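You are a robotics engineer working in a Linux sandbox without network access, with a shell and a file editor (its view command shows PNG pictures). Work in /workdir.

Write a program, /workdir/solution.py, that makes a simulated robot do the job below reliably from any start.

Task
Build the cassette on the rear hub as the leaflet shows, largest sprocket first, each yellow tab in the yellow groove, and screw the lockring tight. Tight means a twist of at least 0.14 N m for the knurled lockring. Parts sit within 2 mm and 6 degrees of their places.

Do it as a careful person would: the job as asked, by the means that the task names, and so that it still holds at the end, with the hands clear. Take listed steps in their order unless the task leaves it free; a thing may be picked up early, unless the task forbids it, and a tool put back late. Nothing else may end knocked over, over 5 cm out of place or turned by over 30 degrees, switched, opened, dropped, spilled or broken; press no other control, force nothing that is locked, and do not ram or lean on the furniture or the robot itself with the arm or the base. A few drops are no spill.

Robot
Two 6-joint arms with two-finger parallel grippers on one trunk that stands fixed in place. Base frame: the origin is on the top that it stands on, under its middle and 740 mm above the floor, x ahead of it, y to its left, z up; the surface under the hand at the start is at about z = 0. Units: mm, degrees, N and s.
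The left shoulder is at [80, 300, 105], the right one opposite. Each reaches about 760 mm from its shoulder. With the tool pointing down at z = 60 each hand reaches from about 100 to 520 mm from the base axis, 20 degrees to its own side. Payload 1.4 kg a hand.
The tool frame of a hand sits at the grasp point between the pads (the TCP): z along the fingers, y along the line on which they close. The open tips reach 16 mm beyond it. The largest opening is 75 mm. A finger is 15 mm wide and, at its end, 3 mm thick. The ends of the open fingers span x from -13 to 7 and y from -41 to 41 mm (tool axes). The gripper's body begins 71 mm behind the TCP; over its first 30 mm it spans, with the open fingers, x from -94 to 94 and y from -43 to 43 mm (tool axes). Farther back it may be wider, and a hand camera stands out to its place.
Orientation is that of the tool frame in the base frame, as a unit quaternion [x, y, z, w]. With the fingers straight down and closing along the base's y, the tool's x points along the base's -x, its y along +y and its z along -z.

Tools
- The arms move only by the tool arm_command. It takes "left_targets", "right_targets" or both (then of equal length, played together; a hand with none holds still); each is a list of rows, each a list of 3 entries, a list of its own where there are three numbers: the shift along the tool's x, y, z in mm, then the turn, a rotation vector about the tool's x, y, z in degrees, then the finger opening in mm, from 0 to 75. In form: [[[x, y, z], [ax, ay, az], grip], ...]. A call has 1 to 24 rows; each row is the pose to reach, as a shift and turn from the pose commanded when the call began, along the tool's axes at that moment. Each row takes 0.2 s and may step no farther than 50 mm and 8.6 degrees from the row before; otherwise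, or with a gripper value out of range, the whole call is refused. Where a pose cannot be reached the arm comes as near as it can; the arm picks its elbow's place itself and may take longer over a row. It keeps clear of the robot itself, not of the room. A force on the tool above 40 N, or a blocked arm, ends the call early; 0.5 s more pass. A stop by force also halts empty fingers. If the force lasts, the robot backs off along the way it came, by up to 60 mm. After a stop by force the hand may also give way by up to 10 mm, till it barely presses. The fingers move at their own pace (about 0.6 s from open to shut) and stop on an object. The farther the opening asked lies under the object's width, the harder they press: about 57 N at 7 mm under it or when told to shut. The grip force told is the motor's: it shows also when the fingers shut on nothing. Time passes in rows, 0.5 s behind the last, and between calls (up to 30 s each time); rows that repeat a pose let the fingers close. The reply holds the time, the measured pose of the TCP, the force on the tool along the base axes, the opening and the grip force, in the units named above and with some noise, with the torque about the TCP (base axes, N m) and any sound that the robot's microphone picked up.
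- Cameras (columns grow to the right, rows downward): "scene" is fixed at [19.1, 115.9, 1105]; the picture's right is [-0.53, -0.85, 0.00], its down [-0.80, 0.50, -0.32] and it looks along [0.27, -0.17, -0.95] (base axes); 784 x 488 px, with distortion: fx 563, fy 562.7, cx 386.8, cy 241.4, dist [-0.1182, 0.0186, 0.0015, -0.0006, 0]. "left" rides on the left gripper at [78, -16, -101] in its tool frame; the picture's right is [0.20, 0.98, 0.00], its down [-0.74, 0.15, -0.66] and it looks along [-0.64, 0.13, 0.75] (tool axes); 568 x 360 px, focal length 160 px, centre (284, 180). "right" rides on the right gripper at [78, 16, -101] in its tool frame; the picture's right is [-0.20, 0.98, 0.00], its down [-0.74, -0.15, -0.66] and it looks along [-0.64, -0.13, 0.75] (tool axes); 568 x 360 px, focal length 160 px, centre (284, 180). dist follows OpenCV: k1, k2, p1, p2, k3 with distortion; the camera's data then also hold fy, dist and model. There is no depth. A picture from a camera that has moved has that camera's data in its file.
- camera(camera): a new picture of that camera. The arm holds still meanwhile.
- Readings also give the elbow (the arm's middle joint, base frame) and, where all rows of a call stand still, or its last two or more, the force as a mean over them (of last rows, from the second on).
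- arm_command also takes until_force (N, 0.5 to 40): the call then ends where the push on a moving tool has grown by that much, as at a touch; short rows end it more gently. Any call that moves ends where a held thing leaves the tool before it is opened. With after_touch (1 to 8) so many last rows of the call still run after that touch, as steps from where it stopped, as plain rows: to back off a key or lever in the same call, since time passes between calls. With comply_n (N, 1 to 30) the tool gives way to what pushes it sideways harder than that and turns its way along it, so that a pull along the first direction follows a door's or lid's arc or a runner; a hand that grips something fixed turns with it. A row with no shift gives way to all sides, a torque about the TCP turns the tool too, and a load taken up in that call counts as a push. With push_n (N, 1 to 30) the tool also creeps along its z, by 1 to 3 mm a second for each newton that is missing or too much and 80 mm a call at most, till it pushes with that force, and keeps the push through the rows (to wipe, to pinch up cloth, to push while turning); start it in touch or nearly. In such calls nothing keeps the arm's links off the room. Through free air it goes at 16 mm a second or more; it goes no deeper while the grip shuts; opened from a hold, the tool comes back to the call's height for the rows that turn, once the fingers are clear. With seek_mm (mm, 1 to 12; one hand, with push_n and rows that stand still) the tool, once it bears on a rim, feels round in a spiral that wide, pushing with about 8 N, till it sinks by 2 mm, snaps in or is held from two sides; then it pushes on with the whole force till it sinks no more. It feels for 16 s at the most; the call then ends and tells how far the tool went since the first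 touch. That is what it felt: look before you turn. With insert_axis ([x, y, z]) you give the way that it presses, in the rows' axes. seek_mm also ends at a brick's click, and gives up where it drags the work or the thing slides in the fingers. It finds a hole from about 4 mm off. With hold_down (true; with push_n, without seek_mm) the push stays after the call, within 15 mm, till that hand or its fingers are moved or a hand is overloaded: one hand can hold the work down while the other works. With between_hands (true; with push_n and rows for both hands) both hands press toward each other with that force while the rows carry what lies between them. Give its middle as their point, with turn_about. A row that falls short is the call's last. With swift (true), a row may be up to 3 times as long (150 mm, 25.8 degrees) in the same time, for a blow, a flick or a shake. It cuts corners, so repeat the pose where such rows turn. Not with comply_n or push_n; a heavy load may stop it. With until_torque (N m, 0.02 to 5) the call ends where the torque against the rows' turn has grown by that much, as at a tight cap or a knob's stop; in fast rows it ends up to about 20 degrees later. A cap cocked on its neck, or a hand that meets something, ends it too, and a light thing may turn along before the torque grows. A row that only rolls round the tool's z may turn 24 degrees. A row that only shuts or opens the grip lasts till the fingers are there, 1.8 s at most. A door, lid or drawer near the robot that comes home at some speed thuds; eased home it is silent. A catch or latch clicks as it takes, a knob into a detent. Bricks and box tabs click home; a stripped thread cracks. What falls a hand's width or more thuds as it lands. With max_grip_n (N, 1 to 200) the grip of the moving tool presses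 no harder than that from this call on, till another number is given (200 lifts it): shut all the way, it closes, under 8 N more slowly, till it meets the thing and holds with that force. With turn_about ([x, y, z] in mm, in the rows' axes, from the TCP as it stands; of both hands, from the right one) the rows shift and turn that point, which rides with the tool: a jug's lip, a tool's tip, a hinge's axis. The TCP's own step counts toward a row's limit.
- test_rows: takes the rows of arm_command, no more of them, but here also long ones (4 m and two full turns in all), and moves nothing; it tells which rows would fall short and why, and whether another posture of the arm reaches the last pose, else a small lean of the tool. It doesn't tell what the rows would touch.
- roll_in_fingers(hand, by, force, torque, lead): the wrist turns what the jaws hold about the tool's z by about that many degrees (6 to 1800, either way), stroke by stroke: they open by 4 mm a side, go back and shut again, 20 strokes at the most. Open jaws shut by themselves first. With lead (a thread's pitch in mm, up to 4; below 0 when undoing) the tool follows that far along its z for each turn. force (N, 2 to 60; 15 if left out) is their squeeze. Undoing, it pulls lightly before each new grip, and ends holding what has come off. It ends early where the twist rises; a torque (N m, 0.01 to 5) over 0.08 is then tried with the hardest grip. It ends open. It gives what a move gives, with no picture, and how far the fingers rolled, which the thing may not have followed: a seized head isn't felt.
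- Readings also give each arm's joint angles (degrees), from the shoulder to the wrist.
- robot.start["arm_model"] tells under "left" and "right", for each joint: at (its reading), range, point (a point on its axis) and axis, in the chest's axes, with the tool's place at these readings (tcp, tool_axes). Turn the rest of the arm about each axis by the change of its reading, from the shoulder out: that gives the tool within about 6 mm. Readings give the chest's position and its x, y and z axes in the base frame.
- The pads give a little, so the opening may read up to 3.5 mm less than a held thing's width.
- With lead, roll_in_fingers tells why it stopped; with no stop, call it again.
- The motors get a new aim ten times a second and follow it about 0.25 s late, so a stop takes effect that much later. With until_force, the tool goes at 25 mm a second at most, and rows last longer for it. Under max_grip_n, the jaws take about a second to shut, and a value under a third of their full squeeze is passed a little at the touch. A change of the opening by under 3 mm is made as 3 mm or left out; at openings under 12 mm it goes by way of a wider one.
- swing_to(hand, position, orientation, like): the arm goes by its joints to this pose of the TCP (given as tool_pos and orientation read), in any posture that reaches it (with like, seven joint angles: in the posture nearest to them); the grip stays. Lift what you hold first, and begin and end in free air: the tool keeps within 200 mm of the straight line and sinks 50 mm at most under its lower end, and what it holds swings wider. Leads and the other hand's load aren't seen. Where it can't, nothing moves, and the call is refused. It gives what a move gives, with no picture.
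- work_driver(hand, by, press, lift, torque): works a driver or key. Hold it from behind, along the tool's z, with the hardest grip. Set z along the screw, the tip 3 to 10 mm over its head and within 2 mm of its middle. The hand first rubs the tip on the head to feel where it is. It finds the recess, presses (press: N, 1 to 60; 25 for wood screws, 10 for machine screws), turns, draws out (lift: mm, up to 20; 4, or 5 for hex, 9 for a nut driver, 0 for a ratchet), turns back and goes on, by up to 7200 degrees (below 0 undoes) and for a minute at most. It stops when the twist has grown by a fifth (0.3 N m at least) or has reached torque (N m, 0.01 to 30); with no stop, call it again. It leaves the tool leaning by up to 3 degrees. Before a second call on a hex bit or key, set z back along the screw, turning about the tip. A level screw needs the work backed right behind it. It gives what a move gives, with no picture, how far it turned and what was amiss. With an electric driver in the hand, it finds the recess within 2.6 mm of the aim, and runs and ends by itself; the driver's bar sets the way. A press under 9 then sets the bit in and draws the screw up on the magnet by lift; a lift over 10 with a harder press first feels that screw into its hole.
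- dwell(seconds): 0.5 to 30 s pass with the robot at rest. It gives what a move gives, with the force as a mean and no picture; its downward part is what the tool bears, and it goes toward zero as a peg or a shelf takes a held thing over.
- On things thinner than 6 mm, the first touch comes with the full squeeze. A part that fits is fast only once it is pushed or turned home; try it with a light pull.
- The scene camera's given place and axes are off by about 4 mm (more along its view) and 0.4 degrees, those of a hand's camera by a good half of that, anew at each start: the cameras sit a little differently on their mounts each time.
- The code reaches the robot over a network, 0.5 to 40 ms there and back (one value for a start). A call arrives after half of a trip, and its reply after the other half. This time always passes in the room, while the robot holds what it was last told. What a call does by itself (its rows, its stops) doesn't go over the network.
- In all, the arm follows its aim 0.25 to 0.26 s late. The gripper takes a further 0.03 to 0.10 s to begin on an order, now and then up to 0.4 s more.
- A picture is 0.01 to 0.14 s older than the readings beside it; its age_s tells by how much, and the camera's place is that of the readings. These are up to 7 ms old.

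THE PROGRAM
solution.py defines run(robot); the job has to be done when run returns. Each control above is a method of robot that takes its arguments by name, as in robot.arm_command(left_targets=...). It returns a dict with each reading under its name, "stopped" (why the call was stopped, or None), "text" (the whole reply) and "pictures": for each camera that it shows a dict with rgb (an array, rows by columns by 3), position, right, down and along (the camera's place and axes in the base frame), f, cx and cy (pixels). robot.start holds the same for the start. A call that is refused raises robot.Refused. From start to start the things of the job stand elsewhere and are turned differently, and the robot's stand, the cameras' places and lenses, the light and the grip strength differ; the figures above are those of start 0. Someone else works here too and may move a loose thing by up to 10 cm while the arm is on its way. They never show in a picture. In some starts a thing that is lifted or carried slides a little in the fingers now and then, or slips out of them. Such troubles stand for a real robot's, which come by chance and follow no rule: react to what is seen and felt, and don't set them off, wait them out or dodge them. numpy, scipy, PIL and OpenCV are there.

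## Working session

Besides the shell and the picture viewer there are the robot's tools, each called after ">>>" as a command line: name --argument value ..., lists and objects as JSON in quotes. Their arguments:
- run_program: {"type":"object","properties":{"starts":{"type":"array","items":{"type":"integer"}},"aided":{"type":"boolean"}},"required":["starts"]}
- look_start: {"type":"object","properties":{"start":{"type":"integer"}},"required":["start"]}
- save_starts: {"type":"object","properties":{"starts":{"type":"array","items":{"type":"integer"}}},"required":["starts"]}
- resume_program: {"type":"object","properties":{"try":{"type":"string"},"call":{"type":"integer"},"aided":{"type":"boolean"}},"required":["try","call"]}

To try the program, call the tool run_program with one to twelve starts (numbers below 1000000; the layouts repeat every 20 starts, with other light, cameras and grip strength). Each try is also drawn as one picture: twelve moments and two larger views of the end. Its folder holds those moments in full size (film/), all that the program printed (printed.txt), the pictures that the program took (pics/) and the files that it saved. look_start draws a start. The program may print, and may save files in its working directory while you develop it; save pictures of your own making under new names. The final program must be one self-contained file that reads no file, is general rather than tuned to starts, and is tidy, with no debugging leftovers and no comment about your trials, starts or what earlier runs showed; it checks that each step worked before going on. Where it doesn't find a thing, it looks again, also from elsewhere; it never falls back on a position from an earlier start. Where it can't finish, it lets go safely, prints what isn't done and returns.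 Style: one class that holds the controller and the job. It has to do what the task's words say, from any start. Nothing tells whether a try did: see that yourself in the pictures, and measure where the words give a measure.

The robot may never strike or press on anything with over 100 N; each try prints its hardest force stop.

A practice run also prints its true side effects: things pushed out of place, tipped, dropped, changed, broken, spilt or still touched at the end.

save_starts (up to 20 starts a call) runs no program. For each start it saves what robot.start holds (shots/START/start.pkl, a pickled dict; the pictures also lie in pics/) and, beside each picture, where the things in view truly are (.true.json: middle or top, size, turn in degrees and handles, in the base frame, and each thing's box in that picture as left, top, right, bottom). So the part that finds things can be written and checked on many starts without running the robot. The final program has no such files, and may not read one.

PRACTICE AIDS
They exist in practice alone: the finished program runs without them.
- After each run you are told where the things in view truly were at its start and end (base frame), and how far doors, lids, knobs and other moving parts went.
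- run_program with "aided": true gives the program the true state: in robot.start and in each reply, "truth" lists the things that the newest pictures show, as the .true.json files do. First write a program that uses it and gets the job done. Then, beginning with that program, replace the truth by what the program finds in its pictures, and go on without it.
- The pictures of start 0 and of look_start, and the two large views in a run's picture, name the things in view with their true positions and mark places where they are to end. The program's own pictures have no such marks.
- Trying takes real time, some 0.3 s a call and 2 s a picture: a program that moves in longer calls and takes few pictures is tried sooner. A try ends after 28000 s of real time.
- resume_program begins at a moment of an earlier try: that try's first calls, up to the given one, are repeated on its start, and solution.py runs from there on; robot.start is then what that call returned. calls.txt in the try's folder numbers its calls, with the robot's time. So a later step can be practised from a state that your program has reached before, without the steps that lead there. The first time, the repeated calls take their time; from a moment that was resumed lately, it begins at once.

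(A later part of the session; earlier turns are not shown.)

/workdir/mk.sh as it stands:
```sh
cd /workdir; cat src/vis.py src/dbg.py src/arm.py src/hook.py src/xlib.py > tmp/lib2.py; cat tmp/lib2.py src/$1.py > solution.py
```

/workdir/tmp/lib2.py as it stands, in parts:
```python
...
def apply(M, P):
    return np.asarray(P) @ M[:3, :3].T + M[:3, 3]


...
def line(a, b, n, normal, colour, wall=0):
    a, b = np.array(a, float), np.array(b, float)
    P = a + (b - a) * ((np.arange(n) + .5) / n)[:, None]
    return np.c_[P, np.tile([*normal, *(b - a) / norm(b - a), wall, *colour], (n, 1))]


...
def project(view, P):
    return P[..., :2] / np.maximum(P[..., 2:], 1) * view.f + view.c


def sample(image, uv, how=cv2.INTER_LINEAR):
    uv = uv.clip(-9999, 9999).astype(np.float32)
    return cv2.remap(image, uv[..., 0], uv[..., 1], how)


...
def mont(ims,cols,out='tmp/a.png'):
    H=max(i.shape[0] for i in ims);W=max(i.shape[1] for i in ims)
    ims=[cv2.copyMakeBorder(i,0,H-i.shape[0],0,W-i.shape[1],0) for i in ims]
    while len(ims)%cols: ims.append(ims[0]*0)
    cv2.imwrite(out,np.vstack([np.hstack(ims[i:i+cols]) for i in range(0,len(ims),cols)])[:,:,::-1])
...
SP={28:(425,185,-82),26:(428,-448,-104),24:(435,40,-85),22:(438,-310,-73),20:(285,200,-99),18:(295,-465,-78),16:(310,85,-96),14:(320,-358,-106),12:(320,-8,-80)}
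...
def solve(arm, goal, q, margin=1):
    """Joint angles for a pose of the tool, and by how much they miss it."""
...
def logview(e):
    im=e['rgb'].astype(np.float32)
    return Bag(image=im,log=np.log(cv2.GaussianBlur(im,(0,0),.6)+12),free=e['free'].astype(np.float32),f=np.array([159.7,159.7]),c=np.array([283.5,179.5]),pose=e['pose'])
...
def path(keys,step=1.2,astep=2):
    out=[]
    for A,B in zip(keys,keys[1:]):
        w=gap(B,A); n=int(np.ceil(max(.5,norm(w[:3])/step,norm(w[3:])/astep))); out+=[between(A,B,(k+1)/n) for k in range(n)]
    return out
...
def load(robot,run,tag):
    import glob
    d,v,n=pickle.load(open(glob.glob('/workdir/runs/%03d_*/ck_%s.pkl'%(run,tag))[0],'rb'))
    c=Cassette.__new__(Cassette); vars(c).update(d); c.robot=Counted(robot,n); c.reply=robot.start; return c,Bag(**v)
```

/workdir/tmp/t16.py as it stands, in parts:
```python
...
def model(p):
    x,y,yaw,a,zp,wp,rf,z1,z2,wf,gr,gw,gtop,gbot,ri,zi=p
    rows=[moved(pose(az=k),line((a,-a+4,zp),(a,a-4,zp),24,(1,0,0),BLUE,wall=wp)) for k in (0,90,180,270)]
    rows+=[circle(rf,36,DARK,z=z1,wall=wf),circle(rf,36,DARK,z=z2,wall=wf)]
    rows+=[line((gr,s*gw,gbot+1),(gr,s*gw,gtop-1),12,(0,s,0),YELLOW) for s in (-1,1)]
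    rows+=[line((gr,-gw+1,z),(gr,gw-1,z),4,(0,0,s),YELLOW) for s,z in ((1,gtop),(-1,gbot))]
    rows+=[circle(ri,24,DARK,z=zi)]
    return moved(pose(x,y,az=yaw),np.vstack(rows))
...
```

```bash
cd /workdir; sh mk.sh x11; cat > tmp/r1.py <<'E'
import sys; sys.path.insert(0,'tmp')
from lib2 import *
import glob
def rect(v,cx,cy,z,half=70,sc=3):
    g=np.arange(-half,half,1/sc); X,Y=np.meshgrid(-g,-g,indexing='ij')
    P=np.stack([cx+X,cy+Y,z+0*X],-1)
    im=sample(v.image,project(v,apply(inv(v.pose),P)),cv2.INTER_CUBIC).clip(0,255)
    im=(255*(im/255)**.7).astype(np.uint8)
    for k in range(-60,61,10):
        p=int((half+k)*sc); cv2.line(im,(p,0),(p,8 if k else 20),(255,0,255)); cv2.line(im,(0,p),(8 if k else 20,p),(255,0,255))
    return im
ims=[]
for run,N in((21,26),(19,14)):
    L=pickle.load(open(glob.glob('runs/%03d_*/log.pkl'%run)[0],'rb'))['log']
    print([e['tag'] for e in L])
    for i in ([1,3] if N==26 else [1,3,4]):
        v=logview(L[i]); ims.append(rect(v,*SP[N][:2],16))
L=pickle.load(open(glob.glob('runs/021_*/log.pkl')[0],'rb'))['log']
ims.append(rect(logview(L[4]),428,-448,16))
mont(ims,3)
E
python tmp/r1.py; ls runs/021_start0/film
```

```text
['see26', 'see26', 'gripped', 'lifted', 'above', 'S', 'pull', 'released', 'up']
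['see14', 'see14', 'gripped', 'lifted', 'above', 'S', 'down', 'pull', 'half', 'level', 'in', 'push 4 0 0', 'push -4 0 0', 'push 0 4 0', 'push 0 -4 0', 'push 0 0 7', 'push 0 0 -7']
00_0s.png
01_6s.png
02_6s.png
03_11s.png
04_11s.png
05_16s.png
06_16s.png
07_23s.png
08_23s.png
09_30s.png
10_30s.png
11_31s.png
```

View /workdir/tmp/a.png

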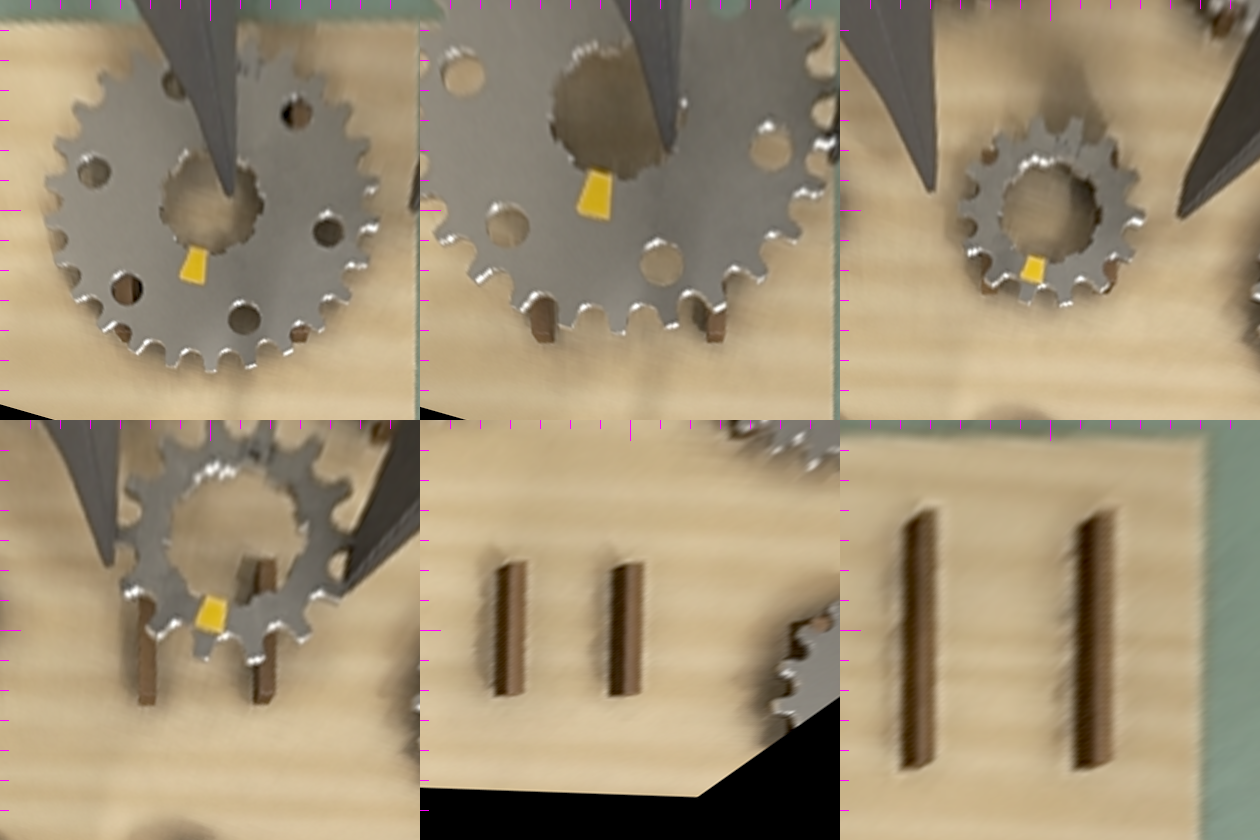

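View /workdir/runs/021_start0/film.png

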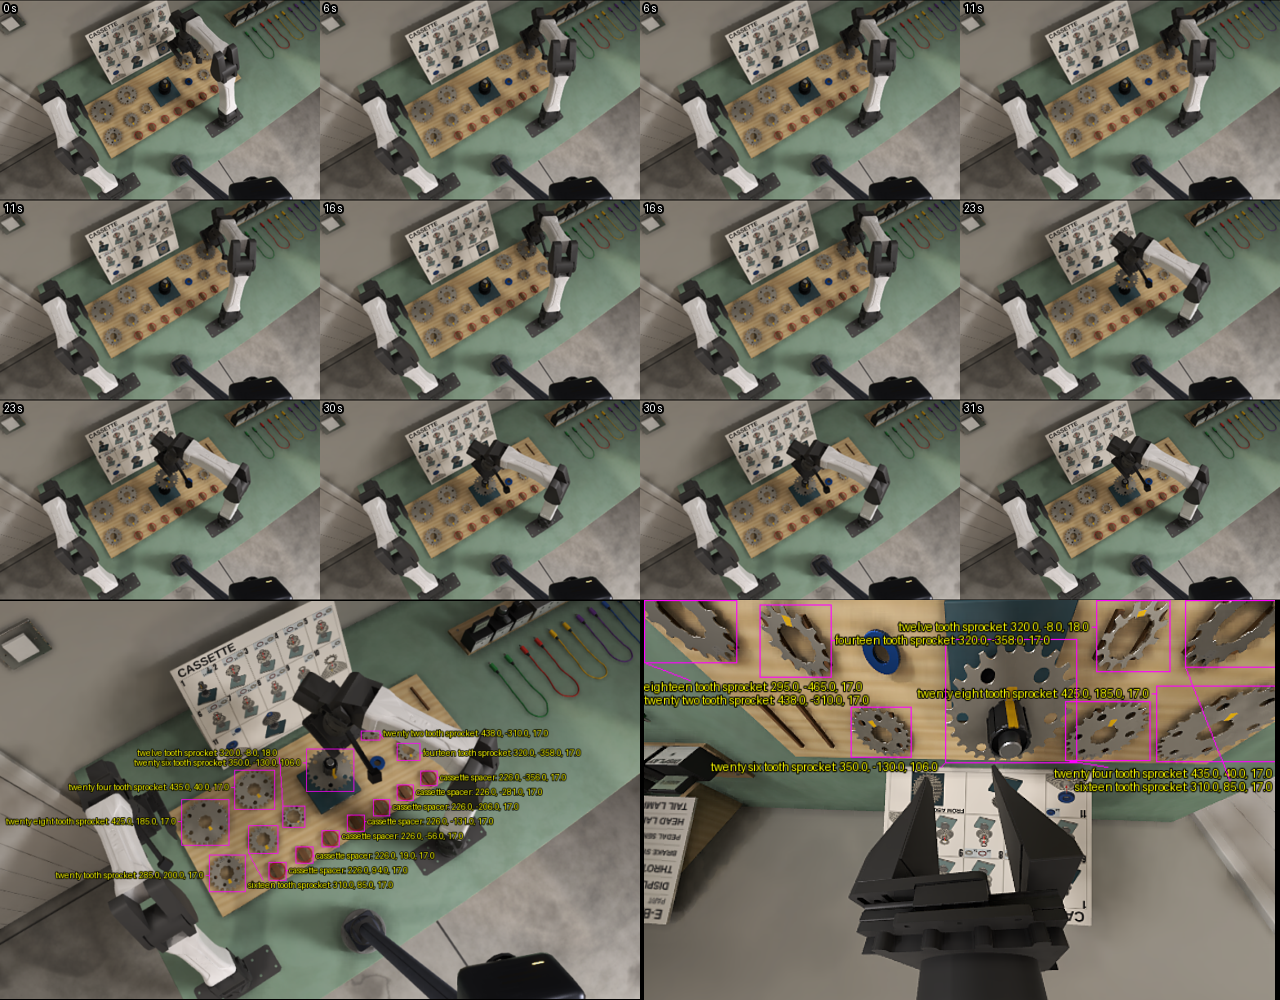

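```bash
cd /workdir; cat tmp/mv.py | head -50; cat > tmp/r2.py <<'E'
import sys; sys.path.insert(0,'tmp')
from lib2 import *
import glob
def rect(v,cx,cy,z,half=35,sc=4):
    g=np.arange(-half,half,1/sc); X,Y=np.meshgrid(-g,-g,indexing='ij')
    P=np.stack([cx+X,cy+Y,z+0*X],-1)
    im=sample(v.image,project(v,apply(inv(v.pose),P)),cv2.INTER_CUBIC).clip(0,255)
    im=(255*(im/255)**.7).astype(np.uint8)
    for k in range(-30,31,10):
        p=int((half+k)*sc); cv2.line(im,(p,0),(p,8 if k else 20),(255,0,255)); cv2.line(im,(0,p),(8 if k else 20,p),(255,0,255))
    return im
L=pickle.load(open(glob.glob('runs/008_*/log.pkl')[0],'rb'))['log']
ims=[]
for T in ([(226,y,18.5) for y in (-131,-206,-281,-356)],[(328.6,-266,20.7)]):
  c=[]
  for i,e in enumerate(L):
    v=logview(e)
    for p in T:
        C=apply(inv(v.pose),p); uv=project(v,C)
        if 40<uv[0]<520 and 30<uv[1]<330 and C[2]>0 and v.free[int(uv[1]),int(uv[0])]: c.append((C[2],i,p))
  c.sort(); print(c[:4])
  for d,i,p in c[:4]: ims.append(rect(logview(L[i]),*p))
mont(ims,4)
E
python tmp/r2.py
```

```text
import sys; sys.path.insert(0,'tmp')
from lib2 import *
import glob
from scipy.optimize import least_squares
def load(run): return pickle.load(open(glob.glob('runs/%03d_*/log.pkl'%run)[0],'rb'))['log']
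def edges(view,M,model,r=1.5):
    P, uv, n = outline(view, M, model)
    s = np.arange(-r - 1, r + 1.01, .25)
    along = uv[:, None] + s[None, :, None] * n[:, None]
    tone, colour = sample(view.log, along), sample(view.image, along, cv2.INTER_CUBIC)
    contrast = contrast_of(tone[:, :-8] - tone[:, 8:], model[:, None])
    slope, s = norm(colour[:, 2:-6] - colour[:, 6:-2], axis=2), s[4:-4]
    merit = contrast.clip(0, .3) * np.sqrt(slope) * np.exp(-.5 * (s / (1.5 * r)) ** 2)
    k = merit.argmax(1); away = abs(s - s[k][:, None])
    peak = np.maximum(merit - .6 * merit.max(1)[:, None], 0) * (away < 1.3) + 1e-9 * (away == 0)
    found = uv + (peak @ s / peak.sum(1))[:, None] * n
    trust = (contrast[np.arange(len(k)), k] / .2).clip(0, 1) ** 2 * (k > 0) * (k < len(s) - 1)
    trust *= sample(view.free, along).min(1) > .99
    trust *= apply(M,P)[:,2]>20
    return found,n,trust
def fitp(views,make,p0,sd,rs=(3,2,1.5,1.5)):
    p=np.array(p0,float)
    for r in rs:
        E=[edges(v,inv(v.pose)@make(p,v)[0],make(p,v)[1],r) for v in views]
        def res(p):
            out=[]
            for v,(f,n,t) in zip(views,E):
                W,m=make(p,v); out.append(((outline(v,inv(v.pose)@W,m)[1]-f)*n).sum(1)*np.sqrt(t))
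            return np.r_[np.concatenate(out),.3*(p-p0)/sd]
        s=least_squares(res,p,loss='soft_l1',f_scale=.3); p=s.x
    return p,np.sqrt(np.diag(inv(s.jac.T@s.jac)))*.3,np.median(abs(s.fun[s.fun!=0]))
def views8():
    C=pickle.load(open('tmp/cams8.pkl','rb')); V=[]
    for e,P in zip(load(8),C): v=logview(e); v.pose=P; V.append(v)
    return V
def seen(V,p,dmax=260):
    out=[]
    for v in V:
        P=apply(inv(v.pose),np.array(p,float)); u=project(v,P)
        if P[2]>20 and norm(P)<dmax and 10<u[0]<558 and 10<u[1]<350 and v.free[int(u[1]),int(u[0])]: out.append(v)
    return out
[(np.float64(175.8168918784517), 6, (226, -356, 18.5)), (np.float64(229.46551494440894), 15, (226, -131, 18.5)), (np.float64(230.7596986014577), 17, (226, -206, 18.5)), (np.float64(249.69541448042335), 18, (226, -356, 18.5))]
[(np.float64(113.16810390492348), 7, (328.6, -266, 20.7)), (np.float64(132.82526765454026), 11, (328.6, -266, 20.7)), (np.float64(200.79729439910872), 0, (328.6, -266, 20.7)), (np.float64(210.35150584218965), 19, (328.6, -266, 20.7))]
```

View /workdir/tmp/a.png

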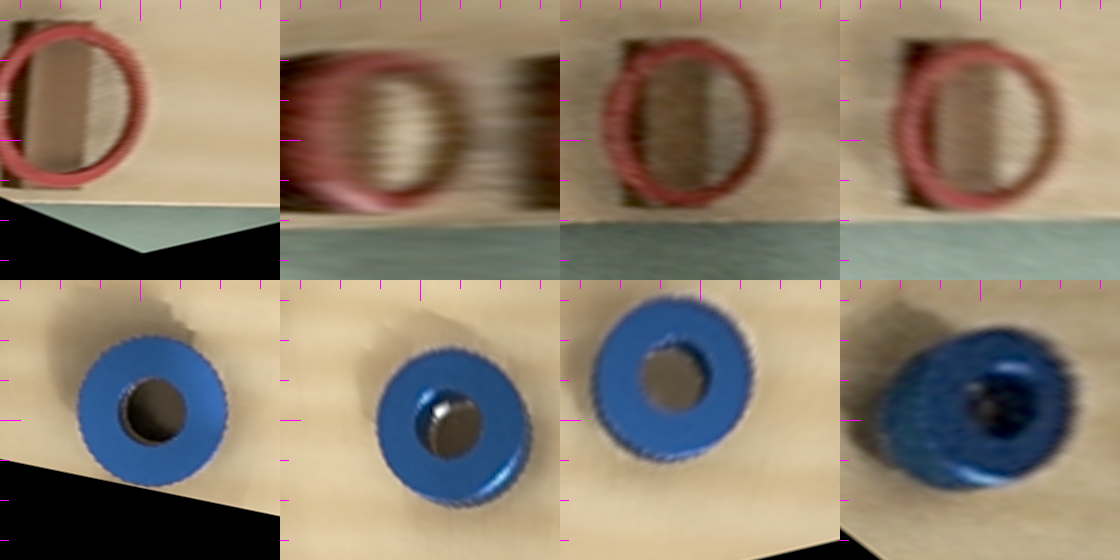

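```bash
cd /workdir; mkdir -p old; cp -r src old/src1
cat > src/vis.py <<'E'
from itertools import product
from types import SimpleNamespace as Bag

import cv2
import numpy as np
from numpy.linalg import inv, norm
from scipy.spatial.transform import Rotation

# Poses are 4 x 4 matrices, in mm and degrees.


def rvec(M):
    return np.degrees(Rotation.from_matrix(M[:3, :3]).as_rotvec())


def pose(x=0, y=0, z=0, ax=0, ay=0, az=0):
    M = np.eye(4)
    M[:3, :3], M[:3, 3] = cv2.Rodrigues(np.radians(np.array([ax, ay, az], float)))[0], (x, y, z)
    return M


def six(M):
    return np.r_[M[:3, 3], rvec(M)]


def apply(M, P):
    return np.asarray(P) @ M[:3, :3].T + M[:3, 3]


def gap(goal, M):
    """From M to the goal: shift and turn along the base's axes."""
    return np.r_[goal[:3, 3] - M[:3, 3], rvec(goal @ inv(M))]


def nudged(M, step):
    return pose(*M[:3, 3] + step[:3], *step[3:]) @ pose(0, 0, 0, *rvec(M))


def bearing(v):
    return np.degrees(np.arctan2(v[1], v[0]))


def yaw_of(M):
    return bearing([M[0, 0] + M[1, 1], M[1, 0] - M[0, 1]])


def tilt_of(M):
    return np.degrees(np.arccos(np.clip(M[2, 2], -1, 1)))


def wrap(a, period=360):
    return (a + period / 2) % period - period / 2


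def spread(*sigmas):
    return np.diag(np.square(np.array(sigmas, float)))


# Edge models. A row holds a point, its outward normal, its tangent, the height of the wall under it,
# weights on log RGB that give more inside the edge than outside, and a weight on mere brightness steps.
# A part's origin is the middle of its top face, with x towards its yellow tab.

METAL, YELLOW, RED, BLUE = (-1, 0, 1, .5), (.5, .5, -1, 0), (1, -1, 0, 0), (-1, 0, 1, 0)
DARK = (-.33, -.33, -.33, 0)


def arc(r, angles, colour=DARK, x=0, z=0, out=1, wall=0):
    a = np.radians(angles)
    N = np.c_[np.cos(a), np.sin(a), 0 * a]
    return np.c_[N * r + [x, 0, z], out * N, np.cross([0, 0, 1], N), np.tile([wall, *colour], (len(a), 1))]


def circle(r, n, colour=DARK, **more):
    return arc(r, np.arange(n) * 360 / n, colour, **more)


def line(a, b, n, normal, colour, wall=0):
    a, b = np.array(a, float), np.array(b, float)
    P = a + (b - a) * ((np.arange(n) + .5) / n)[:, None]
    return np.c_[P, np.tile([*normal, *(b - a) / norm(b - a), wall, *colour], (n, 1))]


def moved(M, model):
    R = M[:3, :3].T
    return np.c_[apply(M, model[:, :3]), model[:, 3:6] @ R, model[:, 6:9] @ R, model[:, 9:]]


def sprocket(teeth, thick):
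    pitch = 6.35 / np.sin(np.pi / teeth)
    notch = arc(4, [115, 148, 180, 212, 245], METAL, x=pitch, out=-1, wall=thick)
    rows = [moved(pose(az=90 + k * 360 / teeth), notch) for k in range(teeth)]
    rows += [moved(pose(az=90 + 180 / teeth), circle(pitch + 2.3, teeth, METAL, wall=1.8)),
             circle(17, 36, METAL, out=-1, wall=thick)[2:-1]]
    if teeth >= 20:
        hole = circle(5.2, 10, METAL, x=pitch - 13.3, out=-1, wall=thick)
        rows += [moved(pose(az=a), hole) for a in range(30, 360, 60)]
    rows += [moved(pose(az=9 * s), line((17, 0, 0), (min(26, pitch - 5), 0, 0), 5, (0, s, 0), YELLOW)) for s in (-1, 1)]
    return Bag(name=f'{teeth}-tooth sprocket', kind='sprocket', radius=pitch + 2.3, thick=thick, rest=16 + thick,
               edges=np.vstack(rows), colour=METAL, probes=[(pitch - 5.5, pitch + 4.5), (19.5, 12)])


def spacer():
    edges = np.vstack([circle(20.25, 60, RED, wall=2.5), circle(17.7, 60, RED, out=-1, wall=2.5)])
    return Bag(name='spacer', kind='spacer', radius=20.25, thick=2.5, rest=18.5, edges=edges, colour=RED,
               probes=[(19, 24), (19, 14)])


def lockring():
    edges = np.vstack([circle(19.2, 72, BLUE, wall=6.5), circle(8.6, 24, BLUE, out=-1, wall=6.5)])
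    return Bag(name='lockring', kind='lockring', radius=19.2, thick=6.5, rest=20.7, edges=edges, colour=(-.4, 0, .4, 0),
               probes=[(15, 25), (15, 25), (14, 3)])


def hub():
    """The origin is the top of the splines, with x towards the yellow groove."""
    side = line((59.75, -56, -121.3), (59.75, 56, -121.3), 24, (1, 0, 0), BLUE, wall=8.7)
    rows = [moved(pose(az=a), side) for a in (90, 180, 270)] + [side[[0, 1, 2, -3, -2, -1]]]
    rows += [line((15.8, 3.9 * s, -35), (15.8, 3.9 * s, -1), 12, (0, s, 0), YELLOW) for s in (-1, 1)]
    rows += [line((r, -2.8, z), (r, 2.8, z), 8, (0, 0, s), YELLOW) for r, z, s in ((15, .3, 1), (15.8, -36.6, -1))]
    return Bag(name='hub', kind='hub', radius=85, thick=121.3, rest=140.8, edges=np.vstack(rows), colour=(-.4, .1, .3, 0),
               probes=[(54, 88), (45, 88)])


def finger_corners(width, side):
    corners = [(6.2, 0, 15), (-5.6, 0, 14.3), (-36.4, 0, -28.4), (7.4, 2.2, 14.5), (8.9, 6.3, -14.5), (9.8, 21.6, -53.9)]
    return (np.array(corners) + [0, width / 2, 0]) * [1, side, 1]


def finger_edges(width):
    rows = []
    for s in (-1, 1):
        near, far, back, outer, knee, root = finger_corners(width, s)
        rows += [line(near, far, 4, (0, -s, 0), DARK), line(far, back, 16, (0, -s, 0), DARK), line(near, outer, 2, (1, 0, 1), DARK),
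                 line(outer, knee, 10, (0, s, 0), DARK), line(knee, root, 14, (0, s, 0), DARK)]
    return np.vstack(rows)


# Pictures.


def make_view(picture):
    rgb, f = picture['rgb'], np.array([picture['f'], picture.get('fy', picture['f'])], float)
    c = np.array([picture['cx'], picture['cy']]) - .5
    free = np.ones(rgb.shape[:2], np.float32)
    if picture.get('dist') is not None:
        K = np.array([[f[0], 0, c[0]], [0, f[1], c[1]], [0, 0, 1]])
        c = c + 60
        wide = K + [[0, 0, 60], [0, 0, 60], [0, 0, 0]]
        maps = cv2.initUndistortRectifyMap(K, np.array(picture['dist'], float), None, wide,
                                           (rgb.shape[1] + 120, rgb.shape[0] + 120), cv2.CV_32FC1)
        rgb, free = cv2.remap(rgb, *maps, cv2.INTER_CUBIC), cv2.remap(free, *maps, cv2.INTER_LINEAR)
    axes = np.array([picture['right'], picture['down'], picture['along']], float).T
    image = rgb.astype(np.float32)
    return Bag(image=image, log=np.log(cv2.GaussianBlur(image, (0, 0), .6) + 12), free=free, f=f, c=c,
               pose=pose(*picture['position'], *rvec(axes)))


def project(view, P):
    return P[..., :2] / np.maximum(P[..., 2:], 1) * view.f + view.c


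def sample(image, uv, how=cv2.INTER_LINEAR):
    uv = uv.clip(-9999, 9999).astype(np.float32)
    return cv2.remap(image, uv[..., 0], uv[..., 1], how)


def hide(view, points, margin=2):
    """Leave out of all fits the part of the picture that these points (camera frame) span."""
    hull = cv2.convexHull(project(view, points).clip(-3000, 3000).round().astype(np.int32))
    cv2.fillConvexPoly(view.free, hull, 0)
    cv2.polylines(view.free, [hull], True, 0, 2 * margin)


def outline(view, M, model):
    """The model's visible edge points, their pixels and their normals in the picture."""
    P = model[:, :3].copy()
    P[:, 2] -= model[:, 9] * (((inv(M)[:3, 3] - P) * model[:, 3:6]).sum(1) > 0)
    uv = project(view, apply(M, P))
    t = project(view, apply(M, P + .1 * model[:, 6:9])) - uv
    n = np.c_[t[:, 1], -t[:, 0]] / (norm(t, axis=1)[:, None] + 1e-12)
    n *= np.sign(((project(view, apply(M, P + .1 * model[:, 3:6])) - uv) * n).sum(1))[:, None]
    return P, uv, n


def contrast_of(step, model):
    """How much a step in log RGB across each edge looks like that edge."""
    return np.maximum((step * model[..., 10:13]).sum(-1), model[..., 13] * abs(step.mean(-1)) - (model[..., 13] == 0) - .03)


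def score(view, Ms, model, reach=1.3):
    """For each pose: the share of the unhidden edges that show their contrast."""
    P, _, n = outline(view, Ms[0], model)
    uv = project(view, P @ Ms[:, :3, :3].transpose(0, 2, 1) + Ms[:, None, :3, 3])
    inner, outer = uv - reach * n, uv + reach * n
    contrast = contrast_of(sample(view.log, inner) - sample(view.log, outer), model)
    free = sample(view.free, inner) * sample(view.free, outer) > .99
    return ((4 * contrast).clip(-1, 1) * free).sum(1) / np.maximum(free.sum(1), .35 * len(model))


def refine(view, M, model, guess, cov):
    """Pull the pose M (camera frame) onto the picture's edges; cov tells how far from the guess it may lie."""
    prior, swell = np.diag([0.] * 6 + [6]), 0
    prior[:6, :6] = inv(cov)
    for r in (3, 2, 1.5, 1.2, 1.2):
        P, uv, n = outline(view, M, model)
        s = np.arange(-r - 1, r + 1.01, .25)
        along = uv[:, None] + (s + swell)[None, :, None] * n[:, None]
        tone, colour = sample(view.log, along), sample(view.image, along, cv2.INTER_CUBIC)
        contrast = contrast_of(tone[:, :-8] - tone[:, 8:], model[:, None])
        slope, s = norm(colour[:, 2:-6] - colour[:, 6:-2], axis=2), s[4:-4]
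        merit = contrast.clip(0, .3) * (np.sqrt(slope) if r < 2.5 else 1) * np.exp(-.5 * (s / (1.5 * r)) ** 2)
        k = merit.argmax(1)
        away = abs(s - s[k][:, None])
        peak = np.maximum(merit - .6 * merit.max(1)[:, None], 0) * (away < 1.3) + 1e-9 * (away == 0)
        found = uv + (peak @ s / peak.sum(1) + swell)[:, None] * n
        trust = (contrast[np.arange(len(k)), k] / .2).clip(0, 1) ** 2 * (k > 0) * (k < len(s) - 1)
        trust *= sample(view.free, along).min(1) > .99
        for _ in range(3):
            C = apply(M, P)
            depth, nf = np.maximum(C[:, 2:], 1), n * view.f
            miss = ((project(view, C) - found) * n).sum(1) + swell
            grad = np.c_[nf, -(nf * C[:, :2] / depth).sum(1)] / depth @ M[:3, :3]
            J = np.c_[grad, np.radians(np.cross(P, grad)), np.ones(len(P))]
            w = 2 * trust / (1 + (3 * miss / r) ** 2)
            H = J.T @ (J * w[:, None]) + prior
            x = -np.linalg.solve(H, J.T @ (w * miss) + prior @ np.r_[six(inv(guess) @ M), swell])
            M, swell = M @ pose(*x[:6]), swell + x[6]
    step = six(inv(guess) @ M)
    return Bag(M=M, cov=inv(H)[:6, :6], step=step, surprise=step @ prior[:6, :6] @ step, swell=swell,
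               score=score(view, M[None], model)[0], rms=np.sqrt(w @ miss ** 2 / max(w.sum(), 1e-6)))


def search(view, guess, model, cov):
    """The best fit of the model near the guess (camera frame)."""
    pixels = np.sqrt(np.trace(cov[:3, :3]) + np.trace(cov[3:, 3:]) / 4) * view.f[0] / norm(guess[:3, 3])
    if pixels < 1.2:
        return refine(view, guess, model, guess, cov)
    random, x, tries = np.random.default_rng(0), np.zeros((1, 6)), int(np.clip(40 * pixels ** 2, 200, 5000))
    for scale, n, reach in ((1.3, tries, 2.2), (.3, tries // 3, 1.6)):
        x = np.vstack([x, x[random.integers(len(x), size=n)] + scale * random.normal(size=(n, 6)) @ np.linalg.cholesky(cov).T])
        steps = np.tile(np.eye(4), (len(x), 1, 1))
        steps[:, :3, :3], steps[:, :3, 3] = Rotation.from_rotvec(x[:, 3:], degrees=True).as_matrix(), x[:, :3]
        x = x[np.argsort(-score(view, guess @ steps, model[::1 + len(model) // 130], reach))[:8]]
    return max((refine(view, guess @ pose(*step), model, guess, cov) for step in x[:3]), key=lambda fit: fit.score)


def candidates(view, thing, count):
    """Level poses where the picture shows a round patch of the thing's size and colour."""
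    cell, height = 1.5, min(thing.rest, 20)
    X, Y = np.meshgrid(np.arange(40, 680, cell), np.arange(-700, 700, cell), indexing='ij')
    P = apply(inv(view.pose), np.dstack([X, Y, X * 0 + height]))
    uv = project(view, P)
    tint = sample(view.log, uv) @ np.float32(thing.colour[:3])
    free = (sample(view.free, uv) > .99) & (P[..., 2] > 20) & (norm(P, axis=2) < 3 * view.f[0])
    total, known = np.zeros_like(tint), np.zeros_like(tint)
    for radii, way in product(thing.probes, circle(1, 20)[:, :2]):
        inner, outer = (tuple(-(r * way / cell).round().astype(int)) for r in radii)
        both = np.roll(free, inner, (0, 1)) & np.roll(free, outer, (0, 1))
        total += (4 * (np.roll(tint, inner, (0, 1)) - np.roll(tint, outer, (0, 1)))).clip(-1, 1) * both
        known += both
    merit, poses = cv2.GaussianBlur(total / np.maximum(known, 15 * len(thing.probes)), (0, 0), .7), []
    while len(poses) < count and merit.max() > .3:
        k = np.unravel_index(merit.argmax(), merit.shape)
        merit[np.hypot(X - X[k], Y - Y[k]) < 25] = 0
        M = pose(X[k], Y[k], thing.rest)
        if thing.kind == 'sprocket':
            ring = np.array([circle(r, 120)[:, :3] for r in (18, 19.5, 21)])
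            yellow = sample(view.log, project(view, apply(inv(view.pose) @ M, ring))).mean(0) @ YELLOW[:3]
            M = M @ pose(az=3 * sum(np.roll(yellow, s) for s in range(-3, 4)).argmax())
        if thing.kind == 'hub':
            turns = [M @ pose(x, y, 0, az=a) for a in range(0, 360, 4) for x in (-6, 0, 6) for y in (-6, 0, 6)]
            M = max(turns, key=lambda T: score(view, (inv(view.pose) @ T)[None], thing.edges, 2.5)[0])
        poses.append(M)
    return poses
E
cat > src/dbg.py <<'E'
import pickle, json, glob, time
np.set_printoptions(suppress=True,linewidth=200,precision=2)
def draw(v,M,mod,sc=4,pad=40,gamma=1,im=None):
    im=cv2.resize((255*(v.image/255)**gamma).astype(np.uint8),None,fx=sc,fy=sc,interpolation=cv2.INTER_CUBIC)
    u0=outline(v,M,mod)[1]; fr=sample(v.free,u0[None])[0]>.99; uv=(u0+.5)*sc-.5
    for u,f in zip(uv.clip(-9999,9999),fr): cv2.circle(im,tuple(int(round(k)) for k in u),1,(255,0,255) if f else (0,120,255),-1)
    a=np.maximum(uv.min(0).astype(int)-pad,0); b=np.maximum(uv.max(0).astype(int)+pad,a+10)
    return im[a[1]:b[1],a[0]:b[0]]
def mont(ims,cols,out='tmp/a.png'):
    H=max(i.shape[0] for i in ims);W=max(i.shape[1] for i in ims)
    ims=[cv2.copyMakeBorder(i,0,H-i.shape[0],0,W-i.shape[1],0) for i in ims]
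    while len(ims)%cols: ims.append(ims[0]*0)
    cv2.imwrite(out,np.vstack([np.hstack(ims[i:i+cols]) for i in range(0,len(ims),cols)])[:,:,::-1])
def picfile(p):
    d=json.load(open(p[:-4]+'.json')); d['rgb']=cv2.imread(p)[:,:,::-1].copy(); return d
NAME={28:'twenty eight',26:'twenty six',24:'twenty four',22:'twenty two',20:'twenty tooth',18:'eighteen',16:'sixteen',14:'fourteen',12:'twelve'}
def truename(t): return NAME[int(t.name[:2])] if t.kind=='sprocket' else dict(spacer='cassette spacer',lockring='knurled',hub='rear hub')[t.kind]
def logview(e):
    im=e['rgb'].astype(np.float32)
    return Bag(image=im,log=np.log(cv2.GaussianBlur(im,(0,0),.6)+12),free=e['free'].astype(np.float32),f=np.array([159.7,159.7]),c=np.array([283.5,179.5]),pose=e['pose'])
E
cat src/vis.py src/dbg.py > tmp/lib3.py
cat > tmp/d1.py <<'E'
import sys; sys.path.insert(0,'tmp')
from lib3 import *
T=[hub()]+[sprocket(n,4.3 if n==12 else 1.8) for n in range(28,10,-2)]+[spacer(),lockring()]
B={28:(425,185),26:(428,-448),24:(435,40),22:(438,-310),20:(285,200),18:(295,-465),16:(310,85),14:(320,-358),12:(320,-8)}
for s in map(int,sys.argv[1].split(',')):
    st=pickle.load(open('shots/%d/start.pkl'%s,'rb'))
    tr=sum([json.load(open(p))['things'] for p in glob.glob('shots/%d/pics/*.true.json'%s)],[])
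    t=[x for x in tr if x['name'].startswith('twenty four')][0]; sh=np.array(t['centre'][:2])-B[24]
    v=make_view(st['pictures']['scene']); t0=time.time(); print('start',s,sh)
    for t in T:
        true=[np.array(B[int(t.name[:2])])+sh] if t.kind=='sprocket' else [sh+(350,-130)] if t.kind=='hub' else [sh+(226,94-75*k) for k in range(7)] if t.kind=='spacer' else []
        out=[]
        for M in candidates(v,t,9 if t.kind=='spacer' else 3):
            f=search(v,inv(v.pose)@M,t.edges,spread(3,3,3,.5,.5,4)); W=v.pose@f.M
            d=min([norm(W[:2,3]-p) for p in true]+[999])
            out.append('%s%.2f'%('*' if d<25 else '',f.score)+('(%d,%d)'%(d,yaw_of(W)) if d<25 and t.kind!='spacer' else str(W[:2,3].round()) if t.kind=='lockring' else ''))
        print(' ',t.name[:3],*out,end=';')
    print(round(time.time()-t0,1))
E
python tmp/d1.py 0,1,2,3,13
```

```text
start 0 [0. 0.]
  hub *0.95(5,179) 0.64 *0.52(20,109);  28- *0.83(5,-172) 0.38 0.21;  26- 0.53 0.45 0.41;  24- *0.88(6,-175) 0.51 0.34;  22- 0.56 *0.74(8,-163) 0.50;  20- *0.84(5,170) 0.50 0.32;  18- 0.56 0.54 0.44;  16- *0.80(5,173) 0.57 0.44;  14- *0.79(7,163) 0.61 0.48;  12- *0.85(5,-170) 0.52 0.42;  spa *0.79 *0.80 *0.78 *0.79 *0.76 *0.74 *0.70;  loc 1.00[ 322. -261.] 0.48[ 385. -169.] 0.36[284.  89.];2.4
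start 1 [  0. 100.]
  hub *0.96(3,179) 0.66 *0.65(6,-90);  28- *0.56(3,-172) 0.35 0.39;  26- 0.46 0.38 0.39;  24- *0.76(3,-175) 0.45 0.45;  22- *0.67(2,-163) 0.44 0.41;  20- *0.59(4,170) 0.38 0.43;  18- *0.62(3,-168) 0.48 0.40;  16- *0.67(3,173) 0.46 0.34;  14- 0.49 0.46 *0.53(3,163);  12- *0.66(3,-170) 0.43 0.40;  spa *0.71 *0.66 *0.65 *0.68 *0.62 *0.64 *0.62;  loc 1.00[ 282. -174.] 0.45[391.  13.] 0.39[309.  16.];2.4
start 2 [  0. 150.]
  hub *0.96(6,-179) *0.69(5,0) *0.32(12,75);  28- *0.75(7,-171) 0.53 0.31;  26- *0.76(6,166) 0.52 0.46;  24- *0.88(7,-174) 0.55 0.51;  22- *0.91(6,-162) 0.48 0.50;  20- 0.53 *0.69(7,170) 0.29;  18- 0.53 *0.69(5,-167) 0.52;  16- *0.83(6,173) 0.59 0.51;  14- *0.94(6,164) 0.48 0.58;  12- *0.85(6,-169) 0.49 0.45;  spa *0.90 *0.89 *0.89 *0.87 *0.91 *0.85 *0.87;  loc 1.00[284. -95.] 0.47[388. -16.] 0.33[ 273. -311.];2.2
start 3 [0. 0.]
  hub *0.95(8,179) 0.63 *0.44(21,0);  28- *0.78(8,-172) 0.35 0.20;  26- 0.51 0.42 0.24;  24- *0.85(8,-175) 0.31 0.50;  22- 0.51 0.42 *0.74(8,-163);  20- *0.78(9,170) 0.31 0.43;  18- 0.57 0.49 0.47;  16- *0.82(8,173) 0.57 0.45;  14- *0.85(9,163) 0.62 0.46;  12- *0.86(9,-170) 0.59 0.41;  spa *0.70 *0.67 *0.67 *0.62 *0.64 *0.64 *0.58;  loc 1.00[ 347. -242.] 0.47[ 398. -166.] 0.49[565. -85.];2.2
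start 13 [-50. -50.]
  hub 0.20;  28- 0.46 0.35 0.20;  26- *0.60(10,167) 0.37 0.24;  24- 0.43 0.27 0.35;  22- 0.33 0.30 0.33;  20- 0.37 0.27 0.24;  18- *0.61(11,-167) 0.37 0.34;  16- 0.48 0.46 0.26;  14- *0.52(12,165) 0.37 0.65;  12- 0.43 0.76;  spa *0.33 *0.34;  loc 1.00[ 228. -285.];1.6
```

```bash
cd /workdir; cat > tmp/d2.py <<'E'
import sys; sys.path.insert(0,'tmp')
from lib3 import *
T=[sprocket(n,4.3 if n==12 else 1.8) for n in range(28,10,-2)]
B={28:(425,185),26:(428,-448),24:(435,40),22:(438,-310),20:(285,200),18:(295,-465),16:(310,85),14:(320,-358),12:(320,-8)}
good=[];bad=[]
for s in range(20):
    st=pickle.load(open('shots/%d/start.pkl'%s,'rb'))
    tr=sum([json.load(open(p))['things'] for p in glob.glob('shots/%d/pics/*.true.json'%s)],[])
    t=[x for x in tr if x['name'].startswith('twenty four')][0]; sh=np.array(t['centre'][:2])-B[24]
    v=make_view(st['pictures']['scene']); g=[];b=[]
    for t in T:
        N=int(t.name[:2])
        for M in candidates(v,t,4):
            f=search(v,inv(v.pose)@M,t.edges,spread(2,2,3,.5,.5,4)); W=v.pose@f.M
            d=norm(W[:2,3]-B[N]-sh); r=score(v,f.M[None],t.edges[:5*N],1)[0]; tips=score(v,f.M[None],t.edges[5*N:6*N],1)[0]
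            (g if d<25 else b).append((min(r,f.score),N,r,f.score,tips))
    b.sort(reverse=True); g.sort()
    print(s,sh,len(g),np.array([x[0] for x in g]),'bad',[(x[1],round(float(x[2]),2),round(float(x[3]),2),round(float(x[4]),2)) for x in b[:2]])
E
python tmp/d2.py
```

```text
0 [0. 0.] 7 [0.58 0.66 0.66 0.68 0.7  0.74 0.78] bad [(14, 0.45, 0.61, 0.21), (18, 0.43, 0.56, 0.23)]
1 [  0. 100.] 9 [0.33 0.39 0.4  0.41 0.47 0.48 0.5  0.55 0.59] bad [(24, 0.44, 0.47, 0.31), (24, 0.35, 0.44, 0.2)]
2 [  0. 150.] 9 [0.55 0.58 0.62 0.68 0.72 0.76 0.78 0.79 0.9 ] bad [(28, 0.54, 0.53, 0.38), (14, 0.45, 0.58, 0.19)]
3 [0. 0.] 7 [0.59 0.59 0.65 0.66 0.67 0.73 0.75] bad [(12, 0.45, 0.59, 0.52), (18, 0.44, 0.57, 0.27)]
4 [-50. 100.] 8 [0.59 0.61 0.63 0.67 0.71 0.72 0.75 0.76] bad [(28, 0.43, 0.53, 0.25), (12, 0.43, 0.55, 0.47)]
5 [ 0. 50.] 8 [0.48 0.53 0.58 0.64 0.66 0.72 0.72 0.74] bad [(14, 0.44, 0.61, 0.21), (24, 0.39, 0.44, 0.46)]
6 [ 0. 50.] 9 [0.48 0.48 0.52 0.62 0.71 0.75 0.75 0.78 0.85] bad [(14, 0.46, 0.61, 0.21), (18, 0.39, 0.55, 0.2)]
7 [ 0. 50.] 7 [0.49 0.5  0.53 0.59 0.64 0.64 0.74] bad [(24, 0.48, 0.51, 0.33), (14, 0.39, 0.52, 0.24)]
8 [0. 0.] 8 [0.33 0.63 0.66 0.68 0.71 0.73 0.83 0.84] bad [(14, 0.49, 0.57, 0.22), (12, 0.44, 0.61, 0.47)]
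9 [  0. 100.] 8 [0.48 0.5  0.53 0.58 0.6  0.62 0.64 0.67] bad [(18, 0.43, 0.57, 0.57), (12, 0.44, 0.42, 0.51)]
10 [ 0. 50.] 8 [0.45 0.54 0.58 0.62 0.63 0.67 0.7  0.71] bad [(12, 0.43, 0.59, 0.46), (18, 0.4, 0.53, 0.21)]
11 [  0. 100.] 9 [0.48 0.51 0.6  0.63 0.65 0.67 0.67 0.7  0.71] bad [(28, 0.52, 0.57, 0.19), (20, 0.45, 0.48, 0.4)]
12 [ 0. 50.] 9 [0.52 0.54 0.56 0.68 0.71 0.73 0.75 0.76 0.85] bad [(26, 0.42, 0.53, 0.17), (18, 0.41, 0.55, 0.51)]
13 [-50. -50.] 3 [0.38 0.43 0.44] bad [(12, 0.77, 0.76, 0.62), (14, 0.57, 0.65, 0.28)]
14 [ 0. 50.] 8 [0.48 0.64 0.67 0.74 0.81 0.85 0.86 0.87] bad [(14, 0.52, 0.62, 0.26), (16, 0.51, 0.63, 0.27)]
15 [ 0. 50.] 8 [0.58 0.6  0.63 0.67 0.7  0.71 0.72 0.85] bad [(14, 0.46, 0.59, 0.26), (18, 0.41, 0.52, 0.24)]
16 [ 0. 50.] 7 [0.63 0.7  0.76 0.82 0.89 0.9  0.94] bad [(14, 0.52, 0.61, 0.3), (16, 0.5, 0.6, 0.25)]
17 [  0. 100.] 9 [0.45 0.52 0.54 0.57 0.66 0.67 0.73 0.77 0.81] bad [(20, 0.47, 0.47, 0.23), (26, 0.44, 0.51, 0.46)]
18 [-50. 100.] 8 [0.43 0.57 0.58 0.59 0.59 0.61 0.63 0.73] bad [(12, 0.45, 0.42, 0.48), (22, 0.37, 0.57, 0.13)]
19 [0. 0.] 7 [0.5  0.61 0.65 0.65 0.67 0.69 0.71] bad [(18, 0.45, 0.6, 0.25), (14, 0.42, 0.6, 0.2)]
```

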